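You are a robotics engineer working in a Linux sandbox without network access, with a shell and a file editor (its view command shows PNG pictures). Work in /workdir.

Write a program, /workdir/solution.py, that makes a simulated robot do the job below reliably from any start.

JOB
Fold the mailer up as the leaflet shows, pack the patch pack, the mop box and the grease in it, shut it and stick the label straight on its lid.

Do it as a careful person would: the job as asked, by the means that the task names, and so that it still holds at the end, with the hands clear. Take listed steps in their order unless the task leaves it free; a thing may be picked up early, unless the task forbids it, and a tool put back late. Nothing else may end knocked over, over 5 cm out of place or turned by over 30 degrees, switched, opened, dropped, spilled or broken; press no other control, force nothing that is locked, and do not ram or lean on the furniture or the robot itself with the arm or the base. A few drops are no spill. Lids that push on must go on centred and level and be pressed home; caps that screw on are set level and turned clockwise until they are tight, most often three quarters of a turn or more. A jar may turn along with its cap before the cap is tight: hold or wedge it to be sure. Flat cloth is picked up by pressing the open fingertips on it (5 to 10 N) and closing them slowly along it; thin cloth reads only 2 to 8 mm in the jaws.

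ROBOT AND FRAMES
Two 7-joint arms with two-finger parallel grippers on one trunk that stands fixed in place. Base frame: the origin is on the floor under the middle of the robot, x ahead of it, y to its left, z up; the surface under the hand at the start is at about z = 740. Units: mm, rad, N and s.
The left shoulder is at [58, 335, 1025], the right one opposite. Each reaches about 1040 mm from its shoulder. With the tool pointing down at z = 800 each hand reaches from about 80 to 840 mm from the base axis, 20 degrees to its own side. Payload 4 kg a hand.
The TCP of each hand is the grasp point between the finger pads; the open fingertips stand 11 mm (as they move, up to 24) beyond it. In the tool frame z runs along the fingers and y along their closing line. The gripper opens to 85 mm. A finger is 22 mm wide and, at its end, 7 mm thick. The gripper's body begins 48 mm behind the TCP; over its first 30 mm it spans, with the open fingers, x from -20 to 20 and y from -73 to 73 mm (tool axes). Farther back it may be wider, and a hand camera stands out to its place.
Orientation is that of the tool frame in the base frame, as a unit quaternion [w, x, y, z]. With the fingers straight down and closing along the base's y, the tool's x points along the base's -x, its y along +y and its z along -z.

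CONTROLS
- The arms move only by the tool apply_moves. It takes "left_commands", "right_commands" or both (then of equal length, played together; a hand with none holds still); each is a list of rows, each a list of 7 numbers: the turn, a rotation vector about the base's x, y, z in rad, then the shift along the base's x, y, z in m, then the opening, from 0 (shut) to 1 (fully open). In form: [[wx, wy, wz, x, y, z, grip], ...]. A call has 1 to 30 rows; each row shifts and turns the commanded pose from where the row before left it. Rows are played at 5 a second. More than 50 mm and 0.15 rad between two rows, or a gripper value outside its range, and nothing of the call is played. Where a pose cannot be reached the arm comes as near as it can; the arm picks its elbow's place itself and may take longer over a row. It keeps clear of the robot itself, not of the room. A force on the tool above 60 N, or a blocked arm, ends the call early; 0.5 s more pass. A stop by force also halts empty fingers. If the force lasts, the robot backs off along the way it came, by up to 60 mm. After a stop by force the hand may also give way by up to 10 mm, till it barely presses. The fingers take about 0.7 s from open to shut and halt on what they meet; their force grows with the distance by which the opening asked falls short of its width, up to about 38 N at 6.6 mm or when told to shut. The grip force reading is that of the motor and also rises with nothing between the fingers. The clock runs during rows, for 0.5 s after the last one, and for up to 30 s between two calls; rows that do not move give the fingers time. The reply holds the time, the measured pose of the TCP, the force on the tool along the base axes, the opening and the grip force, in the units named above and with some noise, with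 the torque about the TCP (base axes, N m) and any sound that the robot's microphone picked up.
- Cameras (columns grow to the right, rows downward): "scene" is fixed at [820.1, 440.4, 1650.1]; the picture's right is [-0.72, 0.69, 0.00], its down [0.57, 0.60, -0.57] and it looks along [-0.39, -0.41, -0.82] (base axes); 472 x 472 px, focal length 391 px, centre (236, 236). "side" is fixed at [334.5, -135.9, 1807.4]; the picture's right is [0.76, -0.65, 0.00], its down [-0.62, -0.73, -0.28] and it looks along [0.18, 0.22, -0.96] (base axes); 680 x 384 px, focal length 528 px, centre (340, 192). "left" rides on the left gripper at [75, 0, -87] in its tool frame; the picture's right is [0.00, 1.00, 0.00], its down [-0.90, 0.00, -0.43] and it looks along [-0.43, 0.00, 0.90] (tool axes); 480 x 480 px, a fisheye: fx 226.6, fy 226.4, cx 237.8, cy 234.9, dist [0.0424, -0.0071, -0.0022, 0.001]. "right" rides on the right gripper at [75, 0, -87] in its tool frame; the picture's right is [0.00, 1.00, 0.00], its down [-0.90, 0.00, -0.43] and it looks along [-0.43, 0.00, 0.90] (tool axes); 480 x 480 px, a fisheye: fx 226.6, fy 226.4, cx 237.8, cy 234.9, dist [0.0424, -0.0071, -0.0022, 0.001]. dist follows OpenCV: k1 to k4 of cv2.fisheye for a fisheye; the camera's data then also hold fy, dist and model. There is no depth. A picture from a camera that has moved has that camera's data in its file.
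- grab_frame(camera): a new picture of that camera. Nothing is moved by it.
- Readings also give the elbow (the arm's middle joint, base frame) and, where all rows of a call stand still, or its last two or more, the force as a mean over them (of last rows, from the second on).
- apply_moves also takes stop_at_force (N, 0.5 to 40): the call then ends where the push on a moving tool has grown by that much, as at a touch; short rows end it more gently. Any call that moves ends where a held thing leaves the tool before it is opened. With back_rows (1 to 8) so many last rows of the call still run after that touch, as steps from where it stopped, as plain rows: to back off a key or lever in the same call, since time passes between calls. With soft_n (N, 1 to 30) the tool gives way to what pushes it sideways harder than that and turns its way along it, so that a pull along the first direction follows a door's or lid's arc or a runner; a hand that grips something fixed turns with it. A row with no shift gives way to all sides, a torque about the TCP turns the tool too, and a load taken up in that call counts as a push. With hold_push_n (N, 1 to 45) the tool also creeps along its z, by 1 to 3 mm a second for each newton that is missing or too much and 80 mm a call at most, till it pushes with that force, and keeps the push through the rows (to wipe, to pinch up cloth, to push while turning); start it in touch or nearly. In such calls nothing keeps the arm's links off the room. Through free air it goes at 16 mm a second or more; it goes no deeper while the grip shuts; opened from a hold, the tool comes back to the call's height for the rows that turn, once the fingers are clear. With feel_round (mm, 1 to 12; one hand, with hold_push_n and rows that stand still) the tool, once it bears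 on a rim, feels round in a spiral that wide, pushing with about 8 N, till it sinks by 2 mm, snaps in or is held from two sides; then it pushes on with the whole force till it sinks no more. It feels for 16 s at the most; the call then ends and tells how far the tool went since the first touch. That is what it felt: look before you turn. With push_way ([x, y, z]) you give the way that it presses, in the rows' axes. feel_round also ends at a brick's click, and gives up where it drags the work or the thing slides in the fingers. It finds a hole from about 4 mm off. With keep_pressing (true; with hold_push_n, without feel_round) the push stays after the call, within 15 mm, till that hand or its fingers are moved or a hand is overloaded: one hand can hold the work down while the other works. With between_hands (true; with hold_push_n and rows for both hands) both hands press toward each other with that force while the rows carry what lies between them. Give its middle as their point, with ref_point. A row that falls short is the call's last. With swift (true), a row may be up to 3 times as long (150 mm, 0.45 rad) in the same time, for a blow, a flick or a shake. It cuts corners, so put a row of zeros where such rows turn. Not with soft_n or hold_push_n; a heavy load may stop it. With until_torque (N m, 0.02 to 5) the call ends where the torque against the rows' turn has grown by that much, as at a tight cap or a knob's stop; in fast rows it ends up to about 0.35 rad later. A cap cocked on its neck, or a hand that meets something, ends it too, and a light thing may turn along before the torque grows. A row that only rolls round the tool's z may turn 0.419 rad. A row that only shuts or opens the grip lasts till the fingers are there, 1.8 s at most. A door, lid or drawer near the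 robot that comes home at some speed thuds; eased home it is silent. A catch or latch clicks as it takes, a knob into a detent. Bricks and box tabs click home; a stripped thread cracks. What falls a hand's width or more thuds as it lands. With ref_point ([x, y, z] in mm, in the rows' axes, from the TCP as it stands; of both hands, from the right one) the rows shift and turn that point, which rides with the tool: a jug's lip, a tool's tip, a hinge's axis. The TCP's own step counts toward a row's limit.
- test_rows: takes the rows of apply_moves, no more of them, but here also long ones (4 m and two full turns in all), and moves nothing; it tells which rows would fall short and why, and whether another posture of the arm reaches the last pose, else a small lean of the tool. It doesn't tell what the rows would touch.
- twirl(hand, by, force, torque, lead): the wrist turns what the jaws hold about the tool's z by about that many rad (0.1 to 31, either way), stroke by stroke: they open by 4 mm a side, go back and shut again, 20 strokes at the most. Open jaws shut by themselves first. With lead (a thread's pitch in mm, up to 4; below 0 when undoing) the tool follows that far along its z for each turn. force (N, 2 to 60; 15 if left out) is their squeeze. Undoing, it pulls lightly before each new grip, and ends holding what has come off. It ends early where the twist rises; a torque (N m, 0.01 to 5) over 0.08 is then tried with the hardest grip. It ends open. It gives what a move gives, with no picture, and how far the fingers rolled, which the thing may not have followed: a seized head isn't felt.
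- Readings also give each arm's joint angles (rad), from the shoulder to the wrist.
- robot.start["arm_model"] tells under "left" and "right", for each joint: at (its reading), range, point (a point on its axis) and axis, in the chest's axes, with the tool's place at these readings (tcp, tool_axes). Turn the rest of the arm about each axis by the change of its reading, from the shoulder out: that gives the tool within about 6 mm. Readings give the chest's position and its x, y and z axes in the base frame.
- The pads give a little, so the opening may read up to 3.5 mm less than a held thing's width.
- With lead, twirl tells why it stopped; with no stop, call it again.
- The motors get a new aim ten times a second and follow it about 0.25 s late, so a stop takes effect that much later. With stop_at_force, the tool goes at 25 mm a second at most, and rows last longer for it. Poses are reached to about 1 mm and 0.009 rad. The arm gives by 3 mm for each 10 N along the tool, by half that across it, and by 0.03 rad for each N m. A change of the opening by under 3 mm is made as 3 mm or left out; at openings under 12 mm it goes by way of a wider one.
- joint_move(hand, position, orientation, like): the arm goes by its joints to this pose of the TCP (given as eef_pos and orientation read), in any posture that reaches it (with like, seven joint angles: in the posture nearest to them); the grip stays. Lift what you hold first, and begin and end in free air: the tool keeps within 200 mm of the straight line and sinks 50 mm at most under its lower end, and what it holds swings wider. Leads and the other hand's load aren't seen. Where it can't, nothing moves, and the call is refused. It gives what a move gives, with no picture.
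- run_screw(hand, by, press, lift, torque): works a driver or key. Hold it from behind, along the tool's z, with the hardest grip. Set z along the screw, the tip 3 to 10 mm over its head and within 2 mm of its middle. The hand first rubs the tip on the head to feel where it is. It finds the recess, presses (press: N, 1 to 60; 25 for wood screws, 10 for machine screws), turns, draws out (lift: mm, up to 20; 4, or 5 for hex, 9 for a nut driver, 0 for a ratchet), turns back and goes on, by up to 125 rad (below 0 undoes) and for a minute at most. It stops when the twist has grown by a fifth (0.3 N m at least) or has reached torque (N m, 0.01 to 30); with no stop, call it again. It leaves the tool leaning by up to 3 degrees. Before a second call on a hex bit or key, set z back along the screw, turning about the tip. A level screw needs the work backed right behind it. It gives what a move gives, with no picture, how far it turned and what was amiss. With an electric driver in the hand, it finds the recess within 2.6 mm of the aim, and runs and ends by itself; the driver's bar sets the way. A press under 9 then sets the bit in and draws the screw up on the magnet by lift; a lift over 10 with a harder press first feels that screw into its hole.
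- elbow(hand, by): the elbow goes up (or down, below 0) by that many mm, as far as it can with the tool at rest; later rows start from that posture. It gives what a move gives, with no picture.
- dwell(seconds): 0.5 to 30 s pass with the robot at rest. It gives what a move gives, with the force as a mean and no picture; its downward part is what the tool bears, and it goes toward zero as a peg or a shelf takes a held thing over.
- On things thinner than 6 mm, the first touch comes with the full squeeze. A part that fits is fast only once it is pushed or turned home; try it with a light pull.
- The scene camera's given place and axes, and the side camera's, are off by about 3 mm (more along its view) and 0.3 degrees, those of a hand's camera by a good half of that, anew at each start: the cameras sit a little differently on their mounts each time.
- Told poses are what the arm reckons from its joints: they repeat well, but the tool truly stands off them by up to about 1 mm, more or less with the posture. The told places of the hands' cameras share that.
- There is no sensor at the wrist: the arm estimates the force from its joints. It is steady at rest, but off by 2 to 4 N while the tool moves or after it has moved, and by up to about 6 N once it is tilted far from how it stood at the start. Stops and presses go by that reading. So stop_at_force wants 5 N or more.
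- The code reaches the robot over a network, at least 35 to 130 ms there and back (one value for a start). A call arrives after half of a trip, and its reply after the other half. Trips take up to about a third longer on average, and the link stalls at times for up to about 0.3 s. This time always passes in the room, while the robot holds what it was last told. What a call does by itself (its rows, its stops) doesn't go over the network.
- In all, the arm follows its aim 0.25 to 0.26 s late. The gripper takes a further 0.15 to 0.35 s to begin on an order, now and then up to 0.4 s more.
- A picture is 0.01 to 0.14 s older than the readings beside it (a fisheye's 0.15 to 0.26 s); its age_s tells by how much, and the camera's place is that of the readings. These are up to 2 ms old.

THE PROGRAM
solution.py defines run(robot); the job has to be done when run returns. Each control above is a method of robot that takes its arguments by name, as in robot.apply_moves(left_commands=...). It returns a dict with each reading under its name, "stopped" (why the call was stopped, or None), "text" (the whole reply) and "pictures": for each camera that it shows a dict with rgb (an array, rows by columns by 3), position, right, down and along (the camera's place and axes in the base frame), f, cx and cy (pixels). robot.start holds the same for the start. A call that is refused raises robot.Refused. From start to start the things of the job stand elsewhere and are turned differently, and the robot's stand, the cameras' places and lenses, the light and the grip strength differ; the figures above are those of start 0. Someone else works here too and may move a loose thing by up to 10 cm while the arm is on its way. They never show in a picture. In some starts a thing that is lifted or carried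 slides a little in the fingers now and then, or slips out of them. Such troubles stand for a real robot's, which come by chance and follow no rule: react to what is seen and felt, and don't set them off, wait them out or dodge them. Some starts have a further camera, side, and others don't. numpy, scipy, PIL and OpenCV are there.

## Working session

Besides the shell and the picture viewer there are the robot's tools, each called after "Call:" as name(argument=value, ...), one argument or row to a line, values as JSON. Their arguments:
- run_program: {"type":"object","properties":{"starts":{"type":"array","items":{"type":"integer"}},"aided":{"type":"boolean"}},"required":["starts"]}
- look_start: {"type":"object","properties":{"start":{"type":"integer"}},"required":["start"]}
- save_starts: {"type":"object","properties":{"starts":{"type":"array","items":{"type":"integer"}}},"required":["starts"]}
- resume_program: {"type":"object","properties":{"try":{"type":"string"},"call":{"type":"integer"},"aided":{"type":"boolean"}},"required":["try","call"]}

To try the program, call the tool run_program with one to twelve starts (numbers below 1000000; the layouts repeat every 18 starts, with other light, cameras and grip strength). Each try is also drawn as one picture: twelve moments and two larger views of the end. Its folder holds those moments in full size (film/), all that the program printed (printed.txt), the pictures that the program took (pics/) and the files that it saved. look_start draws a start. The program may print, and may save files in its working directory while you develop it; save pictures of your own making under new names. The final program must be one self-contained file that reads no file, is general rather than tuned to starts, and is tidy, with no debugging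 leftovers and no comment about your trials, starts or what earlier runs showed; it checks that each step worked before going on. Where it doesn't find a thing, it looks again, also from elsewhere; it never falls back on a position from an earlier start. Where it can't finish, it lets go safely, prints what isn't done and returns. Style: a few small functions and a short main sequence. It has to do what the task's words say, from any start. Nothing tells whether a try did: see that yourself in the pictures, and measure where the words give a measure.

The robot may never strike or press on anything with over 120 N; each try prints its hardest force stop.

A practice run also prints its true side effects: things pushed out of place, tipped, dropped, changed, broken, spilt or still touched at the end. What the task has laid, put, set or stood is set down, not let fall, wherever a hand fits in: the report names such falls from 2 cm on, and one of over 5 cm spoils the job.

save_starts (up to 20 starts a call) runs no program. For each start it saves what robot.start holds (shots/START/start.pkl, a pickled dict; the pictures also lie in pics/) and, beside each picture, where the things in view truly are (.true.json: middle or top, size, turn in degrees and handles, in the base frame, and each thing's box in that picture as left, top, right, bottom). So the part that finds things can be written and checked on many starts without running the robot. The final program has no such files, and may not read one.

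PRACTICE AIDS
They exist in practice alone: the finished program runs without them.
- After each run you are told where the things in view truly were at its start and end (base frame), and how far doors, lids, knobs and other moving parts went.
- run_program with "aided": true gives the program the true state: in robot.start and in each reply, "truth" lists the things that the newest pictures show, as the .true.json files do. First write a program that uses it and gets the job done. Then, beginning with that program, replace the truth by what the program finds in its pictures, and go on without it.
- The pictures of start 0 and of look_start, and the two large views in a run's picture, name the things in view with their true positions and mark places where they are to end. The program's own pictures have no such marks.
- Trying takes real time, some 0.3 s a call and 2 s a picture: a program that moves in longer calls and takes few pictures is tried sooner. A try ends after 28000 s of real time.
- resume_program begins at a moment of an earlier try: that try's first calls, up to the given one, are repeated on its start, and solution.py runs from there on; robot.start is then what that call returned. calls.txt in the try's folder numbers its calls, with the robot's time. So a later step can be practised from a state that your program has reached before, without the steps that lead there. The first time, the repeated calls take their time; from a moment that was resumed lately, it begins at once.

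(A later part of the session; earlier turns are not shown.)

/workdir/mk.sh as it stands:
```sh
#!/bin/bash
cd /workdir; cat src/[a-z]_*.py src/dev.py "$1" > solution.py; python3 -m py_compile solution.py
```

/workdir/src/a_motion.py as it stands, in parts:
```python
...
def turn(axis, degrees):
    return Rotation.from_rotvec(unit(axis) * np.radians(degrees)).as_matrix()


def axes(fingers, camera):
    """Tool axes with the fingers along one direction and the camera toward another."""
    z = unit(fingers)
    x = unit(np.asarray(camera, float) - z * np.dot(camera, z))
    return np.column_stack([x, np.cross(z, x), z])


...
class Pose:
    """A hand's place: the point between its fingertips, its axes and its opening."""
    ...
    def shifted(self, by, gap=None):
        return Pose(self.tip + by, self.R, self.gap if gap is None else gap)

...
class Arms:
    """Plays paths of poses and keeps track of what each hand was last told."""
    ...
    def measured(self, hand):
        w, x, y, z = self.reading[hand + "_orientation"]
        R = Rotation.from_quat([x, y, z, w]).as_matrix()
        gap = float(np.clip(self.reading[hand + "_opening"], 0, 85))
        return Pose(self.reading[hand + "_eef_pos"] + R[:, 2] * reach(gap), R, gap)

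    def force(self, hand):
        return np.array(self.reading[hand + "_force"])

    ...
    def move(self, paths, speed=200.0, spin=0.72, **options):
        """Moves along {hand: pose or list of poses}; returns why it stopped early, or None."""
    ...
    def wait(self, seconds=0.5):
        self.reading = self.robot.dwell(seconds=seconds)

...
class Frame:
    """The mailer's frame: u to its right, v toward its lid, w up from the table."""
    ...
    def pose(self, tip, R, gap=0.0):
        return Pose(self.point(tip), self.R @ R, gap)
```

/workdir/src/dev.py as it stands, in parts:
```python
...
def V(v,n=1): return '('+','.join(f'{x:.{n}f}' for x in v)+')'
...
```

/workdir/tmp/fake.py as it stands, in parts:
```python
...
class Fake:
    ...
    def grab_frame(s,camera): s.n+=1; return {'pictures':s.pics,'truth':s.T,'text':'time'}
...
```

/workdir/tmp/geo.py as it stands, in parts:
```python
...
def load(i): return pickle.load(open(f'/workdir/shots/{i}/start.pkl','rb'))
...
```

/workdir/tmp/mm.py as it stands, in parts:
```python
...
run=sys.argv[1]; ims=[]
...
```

View /workdir/tmp/o0.png

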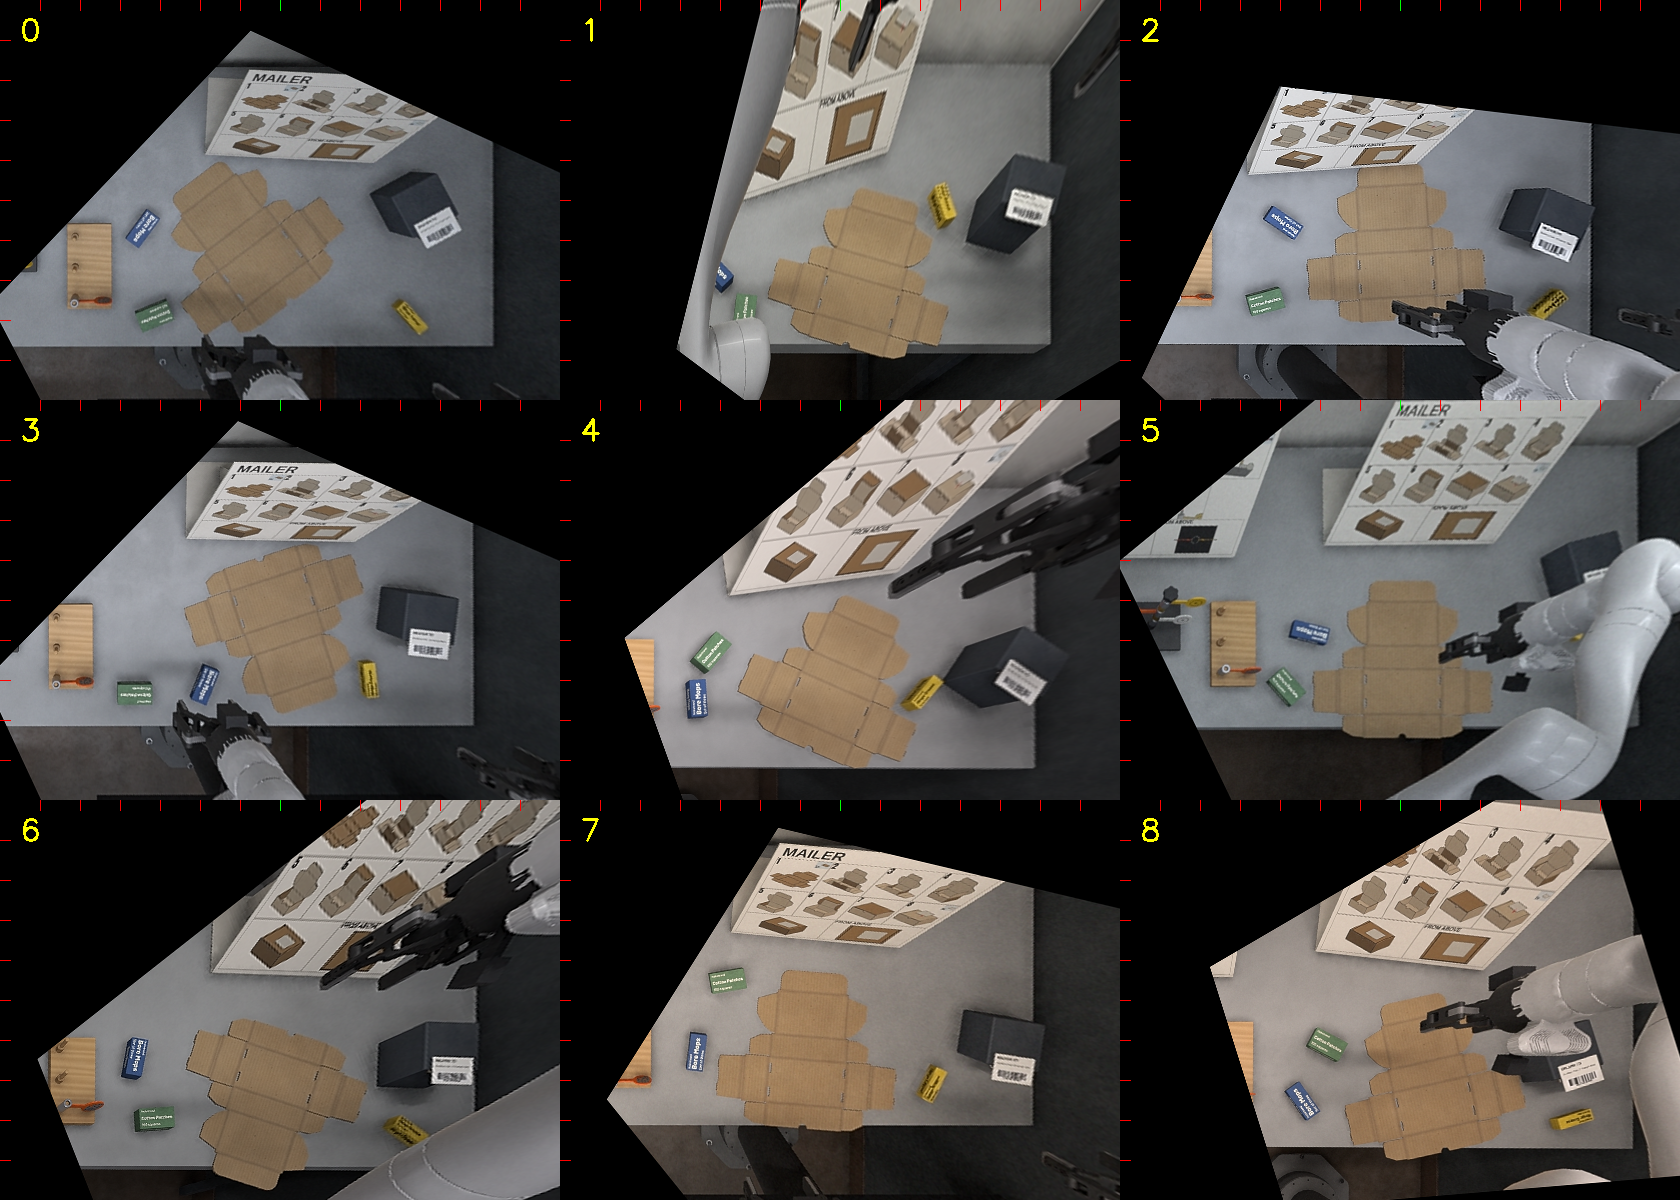

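```bash
cd /workdir && ls runs/032_start7 runs/032_start7/pics | head -60; cat runs/032_start7/calls.txt | tail -30; python3 - <<'E'
import json,glob
T={}
for f in glob.glob('shots/7/pics/*.true.json'):
    for t in json.load(open(f))['things']: T[t['name']]=t
for n,t in T.items(): print(n,{k:v for k,v in t.items() if k not in('name','box')})
E
cat tmp/hand.py; cat tmp/mm.py
```

```text
runs/032_start7:
calls.txt
film
film.png
log.pkl
pics
printed.txt
solution.py

runs/032_start7/pics:
230_left.json
230_left.png
236_right.json
236_right.png
238_right.json
238_right.png
240_right.json
240_right.png
242_right.json
242_right.png
244_right.json
244_right.png
246_right.json
246_right.png
248_right.json
248_right.png
256_left.json
256_left.png
257_right.json
257_right.png
184 386.2 s apply_moves
185 387.3 s dwell
186 389.7 s apply_moves
187 391.7 s joint_move
188 393.0 s joint_move
189 393.1 s grab_frame
190 398.7 s apply_moves
191 400.9 s apply_moves
192 406.7 s apply_moves
193 409.3 s apply_moves
194 409.4 s grab_frame
195 412.8 s apply_moves
196 412.9 s grab_frame
197 414.7 s apply_moves
198 414.9 s grab_frame
199 416.7 s apply_moves
200 416.8 s grab_frame
201 418.4 s apply_moves
202 418.5 s grab_frame
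203 420.7 s apply_moves
204 420.8 s grab_frame
205 421.9 s apply_moves
206 422.0 s grab_frame
207 423.0 s apply_moves
208 423.8 s apply_moves
209 432.9 s joint_move
210 443.2 s joint_move
211 448.8 s dwell
212 448.9 s grab_frame
213 449.0 s grab_frame
mailer {'centre': [494.0, 89.0, 741.0], 'size': [196.0, 113.0, 3.0], 'yaw': -95.0, 'tilt': 0, 'foot_top_z': [740.0, 743.0]}
patch pack {'centre': [748.0, 287.0, 749.0], 'size': [85.0, 50.0, 18.0], 'yaw': -80.0, 'tilt': 0, 'foot_top_z': [740.0, 758.0]}
mailer inside {'top': [498.0, 88.0, 743.0], 'size': [152.0, 86.0], 'yaw': -95.0}
mop box {'centre': [573.0, 363.0, 748.0], 'size': [90.0, 40.0, 17.0], 'yaw': -7.0, 'tilt': 0, 'foot_top_z': [740.0, 757.0]}
grease {'centre': [495.0, -216.0, 750.0], 'size': [85.0, 28.0, 20.0], 'yaw': -25.0, 'tilt': 0, 'foot_top_z': [740.0, 760.0]}
label {'centre': [557.0, -344.0, 816.0], 'size': [90.0, 60.0, 0.0], 'yaw': -99.0, 'tilt': 0, 'foot_top_z': [815.0, 816.0]}
mailer left inner wall {'centre': [509.0, 280.0, 741.0], 'handles': [[511.0, 300.0, 741.0]], 'moves': 'turns', 'axis': [1.0, -0.08, 0.0], 'pivot': [507.0, 251.0, 741.0], 'now': 0.0, 'shut_open': [90.0, 0.0]}
mailer left wall top {'centre': [507.0, 248.0, 741.0], 'moves': 'turns', 'axis': [1.0, -0.08, 0.0], 'pivot': [506.0, 245.0, 741.0], 'now': 0.0, 'shut_open': [90.0, 0.0]}
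mailer left outer wall {'centre': [504.0, 216.0, 741.0], 'moves': 'turns', 'axis': [1.0, -0.08, 0.0], 'pivot': [502.0, 187.0, 741.0], 'now': -0.0, 'shut_open': [90.0, 0.0]}
mailer left front ear {'centre': [420.0, 215.0, 741.0], 'handles': [[425.0, 234.0, 741.0]], 'moves': 'turns', 'axis': [1.0, -0.08, 0.0], 'pivot': [416.0, 190.0, 741.0], 'now': -0.0, 'shut_open': [90.0, 0.0]}
mailer right inner wall {'centre': [478.0, -102.0, 741.0], 'handles': [[477.0, -123.0, 741.0]], 'moves': 'turns', 'axis': [-1.0, 0.08, 0.0], 'pivot': [481.0, -74.0, 741.0], 'now': 0.0, 'shut_open': [90.0, 0.0]}
label feeder {'centre': [610.0, -353.0, 777.0], 'size': [120.0, 118.0, 75.0], 'yaw': -99.0, 'tilt': 0, 'foot_top_z': [740.0, 815.0]}
mailer right wall top {'centre': [481.0, -71.0, 741.0], 'moves': 'turns', 'axis': [-1.0, 0.08, 0.0], 'pivot': [481.0, -67.0, 741.0], 'now': 0.0, 'shut_open': [90.0, 0.0]}
mailer left back ear {'centre': [587.0, 201.0, 741.0], 'handles': [[585.0, 221.0, 741.0]], 'moves': 'turns', 'axis': [1.0, -0.08, 0.0], 'pivot': [587.0, 176.0, 741.0], 'now': 0.0, 'shut_open': [90.0, 0.0]}
mailer right outer wall {'centre': [484.0, -38.0, 741.0], 'moves': 'turns', 'axis': [-1.0, 0.08, 0.0], 'pivot': [486.0, -9.0, 741.0], 'now': -0.0, 'shut_open': [90.0, 0.0]}
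mailer right back ear {'centre': [568.0, -37.0, 741.0], 'handles': [[563.0, -57.0, 741.0]], 'moves': 'turns', 'axis': [-1.0, 0.08, 0.0], 'pivot': [572.0, -13.0, 741.0], 'now': 0.0, 'shut_open': [90.0, 0.0]}
import numpy as np
def bar(p,q,r,hx):
    "box around a link in the tool's y-z plane"
    p,q=np.array(p,float),np.array(q,float); d=q-p; L=np.linalg.norm(d); d/=L
    R=np.array([[1,0,0],[0,d[1],d[0]],[0,-d[0],d[1]]])
    return np.array([0,*(p+q)/2]),R,np.array([hx,r,L/2+r*.8])
def box(lo,hi): lo,hi=np.array(lo,float),np.array(hi,float); return (lo+hi)/2,np.eye(3),(hi-lo)/2
def hand_boxes(gap):
    "name -> (centre, R, half) in the TCP frame"
    B={}; z0=-138.4
    s=(gap/2-5.6)/57.5; a=np.arcsin(s); da=np.radians(40.06)-a
    J=np.array([13.2+57.5*s,60.9+57.5*np.cos(a)+z0]); K=J+[18,-6.5]
    Dv=np.array([30.6,54.9+z0]); C=Dv+[31.5*np.cos(da)+4.1*np.sin(da),31.5*np.sin(da)-4.1*np.cos(da)]
    tip=J[1]+44.5
    for n,m in(('+',1),('-',-1)):
        f=lambda p:(m*p[0],p[1])
        y0,y1=sorted((m*gap/2,m*(gap/2+7.3)))
        B['pad'+n]=box([-11,y0,tip-37.5],[11,y1,tip])
        y0,y1=sorted((m*gap/2,m*(gap/2+12.5))); B['heel'+n]=box([-9,y0,tip-42],[9,y1,tip-7])
        B['follower'+n]=bar(f(J),f(K),6,13.5)
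        B['spring'+n]=bar(f((13.2,60.9+z0)),f(J),5.5,19.5)
        B['coupler'+n]=bar(f(C),f(K),5.5,13.5)
        B['driver'+n]=bar(f(Dv),f(C),7,12)
    B['palm']=box([-20,-42,-100],[20,42,-66])
    B['body']=box([-37,-38,-150],[37,38,-88])
    B['wrist']=box([-39,-39,-360],[39,39,-150])
    B['camera']=box([62,-16,-120],[102,16,-82])
    B['bracket']=box([35,-6,-128],[75,6,-102])
    B['block']=box([-53,-20,-122],[-35,20,-85])
    B['vision']=box([40,-46,-165],[88,46,-138])
    return B
CORN=np.array([[i,j,k] for i in(-1,1) for j in(-1,1) for k in(-1,1)])
EDGES=[(a,b) for a in range(8) for b in range(a) if bin(a^b).count('1')==1]
def corners(b): return b[0]+(CORN*b[2])@b[1].T
import sys,cv2,numpy as np,glob
run=sys.argv[1]; ims=[]
for n in sys.argv[2:]:
    for f in sorted(glob.glob(f'/workdir/runs/{run}*/pics/{n}*.png')) or sorted(glob.glob(f'/workdir/runs/{run}*/{n}*.png')):
        im=cv2.imread(f); im=cv2.resize(im,(480*im.shape[1]//im.shape[0],480))[:,:480] if im.shape[:2]!=(480,480) else im
        im=np.ascontiguousarray(im); cv2.putText(im,f.split('/')[-1][:-4],(5,15),0,.5,(0,255,255),1); ims.append(im)
c=min(3,len(ims)) if len(ims)!=4 else 2
while len(ims)%c: ims.append(ims[0]*0)
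cv2.imwrite('/workdir/tmp/a.png',np.vstack([np.hstack(ims[i:i+c]) for i in range(0,len(ims),c)]))
```

View /workdir/runs/032_start7/film.png

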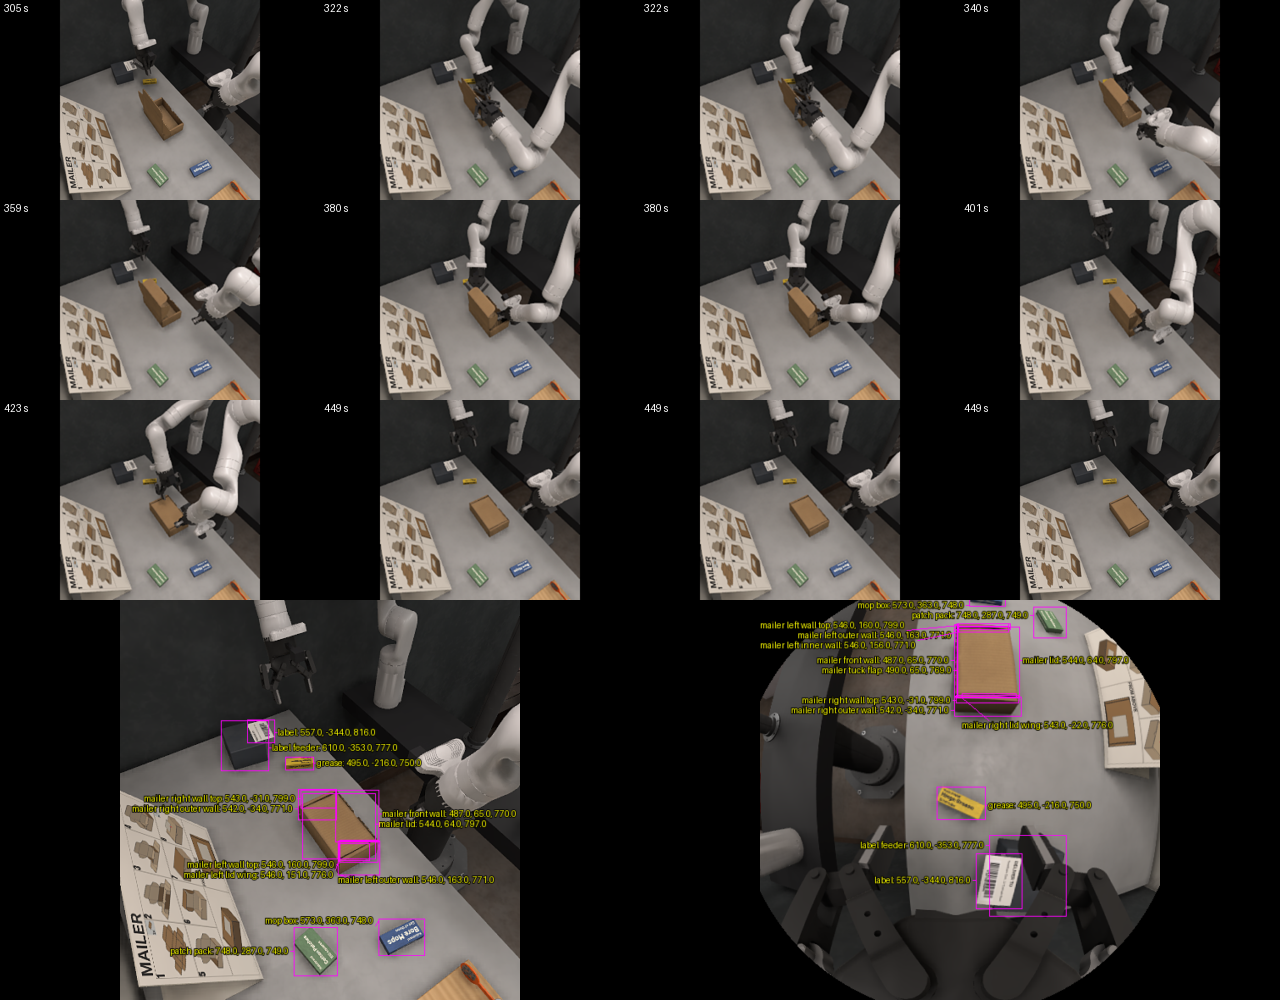

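```bash
cd /workdir && python3 - <<'E'
import json,glob,pickle
for i in range(18):
    T={}
    for f in glob.glob(f'shots/{i}/pics/*.true.json'):
        for t in json.load(open(f))['things']: T[t['name']]=t
    print(i,[(n,T[n]['centre'][:2],T[n]['yaw']) for n in('label','label feeder') if n in T], [n for n in T if not n.startswith('mailer') and n not in('label','label feeder','patch pack','mop box','grease')])
L=pickle.load(open('runs/032_start7/log.pkl','rb'))
for t in L[-1][2]['truth']: print(t)
E
cat tmp/arm.py; cat tmp/post.py; cat tmp/tr.py
```

```text
0 [('label', [647.0, -322.0], -62.0)] []
1 [('label', [569.0, -370.0], -105.0), ('label feeder', [620.0, -383.0], -105.0)] []
2 [('label', [603.0, -298.0], -112.0)] []
3 [('label', [618.0, -292.0], -97.0), ('label feeder', [671.0, -298.0], -97.0)] ['pitted paddle']
4 [('label', [463.0, -292.0], -123.0), ('label feeder', [507.0, -321.0], -123.0)] []
5 [('label', [710.0, -419.0], -76.0), ('label feeder', [761.0, -406.0], -76.0)] []
6 [('label', [479.0, -291.0], -91.0), ('label feeder', [532.0, -293.0], -91.0)] []
7 [('label', [557.0, -344.0], -99.0), ('label feeder', [610.0, -353.0], -99.0)] []
8 [('label', [515.0, -357.0], -72.0), ('label feeder', [565.0, -340.0], -72.0)] []
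9 [('label', [421.0, -470.0], -54.0), ('label feeder', [464.0, -439.0], -54.0)] []
10 [('label', [543.0, -288.0], -106.0), ('label feeder', [594.0, -303.0], -106.0)] []
11 [('label', [659.0, -306.0], -69.0), ('label feeder', [709.0, -286.0], -69.0)] []
12 [('label', [647.0, -331.0], -80.0), ('label feeder', [699.0, -322.0], -80.0)] []
13 [('label', [533.0, -400.0], -90.0), ('label feeder', [586.0, -400.0], -90.0)] []
14 [('label', [614.0, -341.0], -93.0), ('label feeder', [667.0, -343.0], -93.0)] []
15 [('label', [692.0, -289.0], -112.0)] ['pitted paddle']
16 [('label', [626.0, -377.0], -70.0), ('label feeder', [676.0, -359.0], -70.0)] []
17 [('label', [638.0, -273.0], -81.0), ('label feeder', [691.0, -265.0], -81.0)] ['pitted paddle']
{'name': 'mailer', 'centre': [544.0, 64.0, 741.0], 'size': [196.0, 113.0, 3.0], 'yaw': -91.0, 'tilt': 0, 'foot_top_z': [740.0, 743.0]}
{'name': 'patch pack', 'centre': [748.0, 287.0, 749.0], 'size': [85.0, 50.0, 18.0], 'yaw': -80.0, 'tilt': 0, 'foot_top_z': [740.0, 758.0]}
{'name': 'mailer inside', 'top': [548.0, 64.0, 743.0], 'size': [152.0, 86.0], 'yaw': -91.0}
{'name': 'mop box', 'centre': [573.0, 363.0, 748.0], 'size': [90.0, 40.0, 17.0], 'yaw': -7.0, 'tilt': 0, 'foot_top_z': [740.0, 757.0]}
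{'name': 'grease', 'centre': [495.0, -216.0, 750.0], 'size': [85.0, 28.0, 20.0], 'yaw': -25.0, 'tilt': 0, 'foot_top_z': [740.0, 760.0]}
{'name': 'label', 'centre': [557.0, -344.0, 816.0], 'size': [90.0, 60.0, 0.0], 'yaw': -99.0, 'tilt': 0, 'foot_top_z': [815.0, 816.0]}
{'name': 'mailer left wall top', 'centre': [546.0, 160.0, 799.0], 'moves': 'turns', 'axis': [1.0, -0.02, 0.0], 'pivot': [546.0, 163.0, 799.0], 'now': 92.4, 'shut_open': [90.0, 0.0]}
{'name': 'mailer left lid wing', 'centre': [546.0, 151.0, 776.0], 'handles': [[535.0, 150.0, 756.0]], 'moves': 'turns', 'axis': [-1.0, 0.02, -0.04], 'pivot': [548.0, 151.0, 797.0], 'now': 92.2, 'shut_open': [90.0, 0.0]}
{'name': 'mailer left outer wall', 'centre': [546.0, 163.0, 771.0], 'moves': 'turns', 'axis': [1.0, -0.02, 0.0], 'pivot': [546.0, 163.0, 741.0], 'now': 89.5, 'shut_open': [90.0, 0.0]}
{'name': 'mailer left inner wall', 'centre': [546.0, 156.0, 771.0], 'handles': [[546.0, 155.0, 750.0]], 'moves': 'turns', 'axis': [1.0, -0.02, 0.0], 'pivot': [546.0, 156.0, 799.0], 'now': 86.8, 'shut_open': [90.0, 0.0]}
{'name': 'label feeder', 'centre': [610.0, -353.0, 777.0], 'size': [120.0, 118.0, 75.0], 'yaw': -99.0, 'tilt': 0, 'foot_top_z': [740.0, 815.0]}
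{'name': 'mailer lid', 'centre': [544.0, 64.0, 797.0], 'moves': 'turns', 'axis': [-0.02, -1.0, 0.0], 'pivot': [599.0, 63.0, 799.0], 'now': 91.1, 'shut_open': [90.0, 0.0]}
{'name': 'mailer right wall top', 'centre': [543.0, -31.0, 799.0], 'moves': 'turns', 'axis': [-1.0, 0.02, 0.0], 'pivot': [542.0, -34.0, 799.0], 'now': 92.5, 'shut_open': [90.0, 0.0]}
{'name': 'mailer front wall', 'centre': [487.0, 65.0, 770.0], 'moves': 'turns', 'axis': [0.02, 1.0, 0.0], 'pivot': [488.0, 65.0, 741.0], 'now': 89.1, 'shut_open': [90.0, 0.0]}
{'name': 'mailer tuck flap', 'centre': [490.0, 65.0, 769.0], 'handles': [[491.0, 65.0, 752.0]], 'moves': 'turns', 'axis': [-0.02, -1.0, 0.0], 'pivot': [490.0, 65.0, 795.0], 'now': 88.5, 'shut_open': [90.0, 0.0]}
{'name': 'mailer right front ear', 'centre': [511.0, -30.0, 770.0], 'handles': [[530.0, -31.0, 766.0]], 'moves': 'turns', 'axis': [-0.02, 0.0, 1.0], 'pivot': [486.0, -30.0, 771.0], 'now': 89.5, 'shut_open': [90.0, 0.0]}
import sys; sys.path.insert(0,'/workdir/src'); sys.path.insert(0,'/workdir/tmp')
import numpy as np, pickle
from scipy.spatial.transform import Rotation as Rot
from a_motion import *
from hand import *
MODEL=pickle.load(open('/workdir/shots/5/start.pkl','rb'))['arm_model']
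CH=np.array([0,0,1024.8])
def fk(h,q):
    m=MODEL[h]; R=np.eye(3); t=np.zeros(3); pts=[]; ax=[]
    for i in range(7):
        p=np.array(m['point'][i]); a=np.array(m['axis'][i]); pts.append(R@p+t+CH); ax.append(R@a)
        Ri=Rot.from_rotvec(a/np.linalg.norm(a)*(q[i]-m['at'][i])).as_matrix()
        t=t+R@(p-Ri@p); R=R@Ri
    return R@np.array(m['tcp'])+t+CH, R@np.array(m['tool_axes']).T, np.array(pts), np.array(ax)
def swivel(h,pts):
    S,E,W=pts[1],pts[3],pts[5]; d=unit(W-S); up=unit(Z-d*d[2]); out=np.cross(up,d)*(1 if h=='left' else -1); e=E-S
    return np.degrees(np.arctan2(e@out,e@up))
def ik(h,pose,q0,sw=None,it=60):
    q=np.array(q0,float)
    for _ in range(it):
        p,R,pts,ax=fk(h,q)
        e=np.r_[(pose.tcp-p)/300,Rot.from_matrix(pose.R@R.T).as_rotvec()]
        J=np.vstack([np.cross(ax,p-pts).T/300,ax.T])
        if sw is not None:
            s0=swivel(h,pts); g=[(swivel(h,fk(h,q+1e-4*np.eye(7)[i])[2])-s0)/1e-4 if i<4 else 0 for i in range(7)]
            J=np.vstack([J,np.radians(g)]); e=np.r_[e,np.radians(sw-s0)]
        if np.abs(e).max()<2e-4: break
        dq=J.T@np.linalg.solve(J@J.T+1e-4*np.eye(len(e)),e); q+=dq*min(1,.3/np.abs(dq).max())
    return q,np.abs(e).max()
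def segdist(a,b,c,d):
    s=np.linspace(0,1,25)[:,None]; P=a+s*(b-a); Q=c+s*(d-c); return np.linalg.norm(P[:,None]-Q[None],axis=2).min()
def chain(h,q):
    p,R,pts,ax=fk(h,q); return [pts[1],pts[3],pts[5],p-R[:,2]*90]
def armdist(ql,qr):
    a,b=chain('left',ql),chain('right',qr)
    return min((segdist(a[i],a[i+1],b[j],b[j+1]),'UFH'[i]+'UFH'[j]) for i in range(3) for j in range(3))
if __name__=='__main__':
    np.set_printoptions(precision=2,suppress=True,linewidth=200)
    for n,name,r in pickle.load(open(sys.argv[1]+'/log.pkl','rb')):
        if len(sys.argv)>2 and str(n) not in sys.argv[2:]: continue
        s=f'{n:3d} '
        for h in HANDS:
            q=r[h+'_joint angles']; p,R,pts,ax=fk(h,q)
            s+=f"{np.array(q)} sw{swivel(h,pts):4.0f} d{np.linalg.norm(pts[5]-pts[1]):4.0f} Ey{pts[3][1]:5.0f} | "
        d=armdist(r['left_joint angles'],r['right_joint angles']); print(s,f'{d[0]:.0f}{d[1]}')
import sys; sys.path.insert(0,'tmp')
from arm import *
G={}; exec(open('solution.py').read(),G); globals().update({k:v for k,v in G.items() if not k.startswith('__')})
np.set_printoptions(precision=2,suppress=True,linewidth=200)
W=Frame(560,60,740,-90); F=Frame(450,60,740,-90)
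def show(n,h,p):
    print(n,h)
    for sw in (-25,-10,5):
        q,e=ik(h,p,[.5,.7,0,1.7,0,.8,1.0],sw); pts=fk(h,q)[2]; print('   ',sw,q,'' if e<1e-3 else 'FAIL',np.round(pts[3]),np.round(pts[5]))
for h in HANDS:
    s=SIDE[h]
    show('aside',h,aside(W,h))
    show('grip',h,wall_grip(W,h,0))
    show('ear0',h,W.pose([s*133,-75,26],inward(h,45)))
    show('earB1',h,W.pose([s*60,25,26],turn(Z,-s*35)@inward(h,45)))
    show('rod0',h,W.pose([s*200,-45,10],lean(0,-45,Y)))
    show('rod1',h,W.pose([s*70,-25,66],lean(s*35,-25,Y)))
    show('rod2',h,W.pose([s*95,-25,20],lean(0,-25,Y)))
import pickle,sys,glob
sys.path.insert(0,'/workdir/src')
src=open('/workdir/src/dev.py').read(); exec(src[src.index('SHORT='):src.index('class Spy')])
L=pickle.load(open(glob.glob(f'/workdir/runs/{sys.argv[1]}*/log.pkl')[0],'rb')); a,b=map(int,sys.argv[2:4]); keys=sys.argv[4:]
for n,name,r in L:
    if a<=n<=b: print(n,name[:5],f"t={r['time']:.0f}",' '.join(f"{SHORT[t['name']]}={t['now']}" for t in r.get('truth',[]) if 'now' in t and (not keys or SHORT[t['name']] in keys)))
```

```bash
cd /workdir && cat > src/g_label.py <<'E'


# ---------------------------------------------------------------- the label

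def label_grip(place, gap, pitch=20, back=0.0):
    """The pose of the left hand round the near left corner of a label that lies in this frame."""
    R = turn(Z, 15) @ turn(Y, pitch) @ axes(X, Y)
    return place.pose([-24, -20, 0] - back * turn(Z, 15)[:, 0], R, gap)
E
cat > tmp/l1.py <<'E'
def main(S):
    S.n=213; A=Arms(S)
    def note(tag,cam):
        for c in cam.split(): S.grab_frame(camera=c)
        t=S.truth['label']; p=A.measured('left')
        print(f'[{S.n}]',tag,t['centre'],t['size'],t['yaw'],t['tilt'],t['foot_top_z'],'tip',V(p.tip),'f',V(A.force('left')),A.reading['left_opening'],A.reading['left_grasp_force'])
    S.grab_frame(camera='right')
    t=S.truth['label']; L=Frame(*t['centre'][:2],815.6,t['yaw'])
    R=axes([-.45,0.15,-1],X)
    A.move({'right':Pose([640,-380,930],R,85)})
    note('above','right')
    A.move({'left':[label_grip(L,24,back=200).shifted(90*Z),label_grip(L,24,back=50).shifted(20*Z),label_grip(L,24,back=40)]})
    note('before','left')
    A.move({'left':label_grip(L,24)},speed=50)
    note('round','left right')
    A.move({'left':[label_grip(L,0)]*4}); A.wait()
    note('pinched','left right')
    for i,d in enumerate(([0,-3,8],[0,-5,10],[0,-10,10],[0,-25,0],[0,-30,20])):
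        A.move({'left':A.aim['left'].shifted(L.R@d)},speed=25)
        note(f'peel {i}','left right')
E
./mk.sh tmp/l1.py && cat >> tmp/fake.py <<'E'
E
sed -i 's/^    G\[.state.\]=lambda/    G["HOME"]=True; G['"'"'state'"'"']=lambda/' tmp/fake.py; sed -i "s/    S.n=213; A=Arms(S)/    S.n=213; A=Arms(S)\n    if globals().get('HOME'): A.go_home('left'); A.go_home('right')/" tmp/l1.py; ./mk.sh tmp/l1.py; for s in 7 9 5 4; do python3 tmp/fake.py $s | grep '<' | head -4; done
```

```text
  <4> r [-0.1  1.1  0.   0.3 -0.1  2.   0.1] sw3 rSHORT=-17.28 rlim=(np.float64(0.01), 6) rjump=-0.51 wall=-425.08
  <6> l [ 0.7  1.1  0.2  1.5 -2.1  1.1  1. ] sw-9
  <8> l [ 0.7  1.2  0.2  1.4 -2.1  1.   0.9] sw-9
  <11> l [ 0.7  1.2  0.2  1.4 -2.1  1.   0.9] sw-9
  <4> r [-0.1  1.1  0.   0.3 -0.1  2.   0.1] sw3 rSHORT=-17.28 rlim=(np.float64(0.01), 6) rjump=-0.51 wall=-425.08
  <6> l [ 2.   1.5  1.2  1.4 -3.1 -0.   0.1] sw-70 llim=(np.float64(0.0), 5) ljump=-0.52 lj6=0.0 arms=127.24
  <8> l [ 1.9  1.5  1.2  1.2 -3.  -0.   0.1] sw-68 llim=(np.float64(0.0), 5) lj6=0.01 arms=138.11
  <11> l [ 1.9  1.5  1.2  1.2 -3.  -0.   0.1] sw-68 llim=(np.float64(0.02), 5) lj6=0.04 arms=138.09
  <4> r [-0.1  1.1  0.   0.3 -0.1  2.   0.1] sw3 rSHORT=-17.28 rlim=(np.float64(0.01), 6) rjump=-0.51 wall=-425.08
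  <6> l [ 0.8  1.3  0.2  1.1 -2.5  0.6  1. ] sw-7
  <8> l [ 0.8  1.3  0.1  0.9 -2.4  0.4  0.9] sw-5 hands=20.08
  <11> l [ 0.8  1.3  0.1  0.9 -2.4  0.4  0.9] sw-5 hands=23.04
  <4> r [-0.1  1.1  0.   0.3 -0.1  2.   0.1] sw3 rSHORT=-17.28 rlim=(np.float64(0.01), 6) rjump=-0.51 wall=-425.08
  <6> l [ 0.6  1.2  0.3  1.4 -1.6  1.4  0.9] sw-12
  <8> l [ 0.7  1.2  0.2  1.3 -1.7  1.3  0.9] sw-11
  <11> l [ 0.7  1.2  0.2  1.3 -1.7  1.3  0.9] sw-11
```

```bash
cd /workdir && sed -i "s/R=axes(\[-.45,0.15,-1\],X)/R=axes([0,0.1,-1],X)/; s/Pose(\[640,-380,930\],R,85)/Pose([590,-350,915],R,85)/" tmp/l1.py && ./mk.sh tmp/l1.py; python3 tmp/fake.py 7 | grep '<'
```

```text
  <4> r [ 0.4  0.8  1.   1.4 -0.7  1.4  0.6] sw-39
  <6> l [ 0.7  1.1  0.2  1.5 -2.1  1.1  1. ] sw-9
  <8> l [ 0.7  1.2  0.2  1.4 -2.1  1.   0.9] sw-9
  <11> l [ 0.7  1.2  0.2  1.4 -2.1  1.   0.9] sw-9
  <15> l [ 0.7  1.1  0.2  1.4 -2.1  1.   0.9] sw-9
  <18> l [ 0.8  1.1  0.2  1.4 -2.1  1.   0.9] sw-9
  <21> l [ 0.8  1.1  0.2  1.5 -2.1  1.   1. ] sw-8
  <24> l [ 0.8  1.1  0.2  1.6 -2.2  1.   1. ] sw-8
  <27> l [ 0.8  1.   0.2  1.7 -2.2  1.   1.1] sw-7
```

Call:
resume_program(
  try="032_start7",
  call=213,
  aided=true,
)

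```text
start 7: the program ran to its end; ended at 470 s after 27 calls; force stops 0; side effects: order label is still touched; picture: runs/033_start7/film.png
truly, at the start (base frame, mm): mailer middle [494.0, 89.0, 741.0], turned -95.0 degrees; patch pack middle [748.0, 287.0, 749.0], turned -80.0 degrees; mailer inside top [498.0, 88.0, 743.0], turned -95.0 degrees; mop box middle [573.0, 363.0, 748.0], turned -7.0 degrees; grease middle [495.0, -216.0, 750.0], turned -25.0 degrees; label middle [557.0, -344.0, 816.0], turned -99.0 degrees; mailer left inner wall middle [509.0, 280.0, 741.0], turned to 0.0 degrees (shut 90.0, open 0.0); mailer left wall top middle [507.0, 248.0, 741.0], turned to 0.0 degrees (shut 90.0, open 0.0); mailer left outer wall middle [504.0, 216.0, 741.0], turned to -0.0 degrees (shut 90.0, open 0.0); mailer left front ear middle [420.0, 215.0, 741.0], turned to -0.0 degrees (shut 90.0, open 0.0); mailer right inner wall middle [478.0, -102.0, 741.0], turned to 0.0 degrees (shut 90.0, open 0.0); label feeder middle [610.0, -353.0, 777.0], turned -99.0 degrees; mailer right wall top middle [481.0, -71.0, 741.0], turned to 0.0 degrees (shut 90.0, open 0.0); mailer left back ear middle [587.0, 201.0, 741.0], turned to 0.0 degrees (shut 90.0, open 0.0); mailer right outer wall middle [484.0, -38.0, 741.0], turned to -0.0 degrees (shut 90.0, open 0.0); mailer right back ear middle [568.0, -37.0, 741.0], turned to 0.0 degrees (shut 90.0, open 0.0)
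truly, at the end (base frame, mm): mailer middle [544.0, 64.0, 741.0], turned -91.0 degrees; patch pack middle [748.0, 287.0, 749.0], turned -80.0 degrees; mop box middle [573.0, 363.0, 748.0], turned -7.0 degrees; grease middle [495.0, -216.0, 750.0], turned -25.0 degrees; label middle [486.0, -330.0, 851.0], turned -99.0 degrees; label feeder middle [610.0, -353.0, 777.0], turned -99.0 degrees; mailer right wall top middle [543.0, -31.0, 799.0], turned to 92.5 degrees (shut 90.0, open 0.0); mailer right outer wall middle [542.0, -34.0, 771.0], turned to 89.5 degrees (shut 90.0, open 0.0); mailer right inner wall middle [543.0, -27.0, 771.0], turned to 86.8 degrees (shut 90.0, open 0.0); mailer right lid wing middle [543.0, -22.0, 776.0], turned to 90.6 degrees (shut 90.0, open 0.0); mailer front wall middle [487.0, 65.0, 770.0], turned to 89.1 degrees (shut 90.0, open 0.0); mailer lid middle [544.0, 64.0, 797.0], turned to 91.1 degrees (shut 90.0, open 0.0); mailer back wall middle [600.0, 63.0, 771.0], turned to 91.3 degrees (shut 90.0, open 0.0)
truly, parts that move: mailer left inner wall turns from 90 (shut) to 0 (open) degrees: 0 at the start, 0 to 86.8 on the way, 86.8 at the end; mailer left wall top turns from 90 (shut) to 0 (open) degrees: 0 at the start, 0 to 92.5 on the way, 92.4 at the end; mailer left outer wall turns from 90 (shut) to 0 (open) degrees: -0 at the start, -0 to 89.6 on the way, 89.5 at the end; mailer left front ear turns from 90 (shut) to 0 (open) degrees: -0 at the start, -0 to 89.5 on the way, 89.5 at the end; mailer right inner wall turns from 90 (shut) to 0 (open) degrees: 0 at the start, 0 to 86.8 on the way, 86.8 at the end; mailer right wall top turns from 90 (shut) to 0 (open) degrees: 0 at the start, 0 to 92.7 on the way, 92.5 at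 the end; mailer left back ear turns from 90 (shut) to 0 (open) degrees: 0 at the start, 0 to 89.5 on the way, 89.5 at the end; mailer right outer wall turns from 90 (shut) to 0 (open) degrees: -0 at the start, -0 to 89.5 on the way, 89.5 at the end
[216] above [557.0, -344.0, 816.0] [90.0, 60.0, 0.0] -99.0 0 [815.0, 816.0] tip (490.2,230.1,980.0) f (-1.1,1.7,-0.8) 44.0 0.1
[218] before [557.0, -344.0, 816.0] [90.0, 60.0, 0.0] -99.0 0 [815.0, 816.0] tip (536.5,-277.1,815.6) f (-2.8,0.9,-0.3) 23.9 0.1
[221] round [557.0, -344.0, 816.0] [90.0, 60.0, 0.0] -99.0 0 [815.0, 816.0] tip (539.7,-316.7,815.0) f (-1.1,0.6,-1.8) 23.9 0.1
[225] pinched [557.0, -345.0, 821.0] [90.0, 60.0, 0.0] -99.0 0 [815.0, 826.0] tip (540.8,-316.9,818.5) f (-1.6,2.6,1.9) 0.3 14.9
[228] peel 0 [553.0, -345.0, 823.0] [90.0, 60.0, 0.0] -99.0 8 [815.0, 831.0] tip (537.1,-316.0,823.1) f (-0.2,0.1,-1.7) 0.3 14.6
[231] peel 1 [549.0, -343.0, 828.0] [90.0, 60.0, 0.0] -99.0 16 [815.0, 842.0] tip (532.6,-315.5,833.8) f (-1.0,0.3,-2.7) 0.3 14.4
[234] peel 2 [539.0, -339.0, 833.0] [90.0, 60.0, 0.0] -99.0 24 [815.0, 852.0] tip (522.5,-314.8,843.8) f (-1.0,0.3,-1.7) 0.3 14.9
[237] peel 3 [515.0, -335.0, 832.0] [90.0, 60.0, 0.0] -99.0 26 [811.0, 852.0] tip (498.3,-309.9,843.9) f (-1.8,1.3,-1.5) 0.3 14.8
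[240] peel 4 [486.0, -330.0, 851.0] [90.0, 60.0, 0.0] -99.0 27 [831.0, 872.0] tip (469.1,-305.3,863.6) f (-0.7,0.4,-2.9) 0.3 14.9
```

```bash
cd /workdir && ls runs/033_start7/pics/*.png | tr '\n' ' '; python3 - <<'E'
import glob,subprocess
f=sorted(glob.glob('/workdir/runs/033_start7/pics/*.png')); n=[x.split('/')[-1][:-4] for x in f]
print(n)
sel=[n[i] for i in(1,2,3,4,5,6,9,10,-2,-1)][:9]
subprocess.run(['python3','tmp/mm.py','033',n[1],n[2],n[4],n[5],n[6],n[10],n[-3],n[-2],n[-1]])
E
```

```text
runs/033_start7/pics/258_right.png runs/033_start7/pics/259_right.png runs/033_start7/pics/261_right.png runs/033_start7/pics/263_left.png runs/033_start7/pics/265_left.png runs/033_start7/pics/266_right.png runs/033_start7/pics/269_left.png runs/033_start7/pics/270_right.png runs/033_start7/pics/272_left.png runs/033_start7/pics/273_right.png runs/033_start7/pics/275_left.png runs/033_start7/pics/276_right.png runs/033_start7/pics/278_left.png runs/033_start7/pics/279_right.png runs/033_start7/pics/282_left.png runs/033_start7/pics/283_right.png runs/033_start7/pics/285_left.png runs/033_start7/pics/286_right.png ['258_right', '259_right', '261_right', '263_left', '265_left', '266_right', '269_left', '270_right', '272_left', '273_right', '275_left', '276_right', '278_left', '279_right', '282_left', '283_right', '285_left', '286_right']
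```

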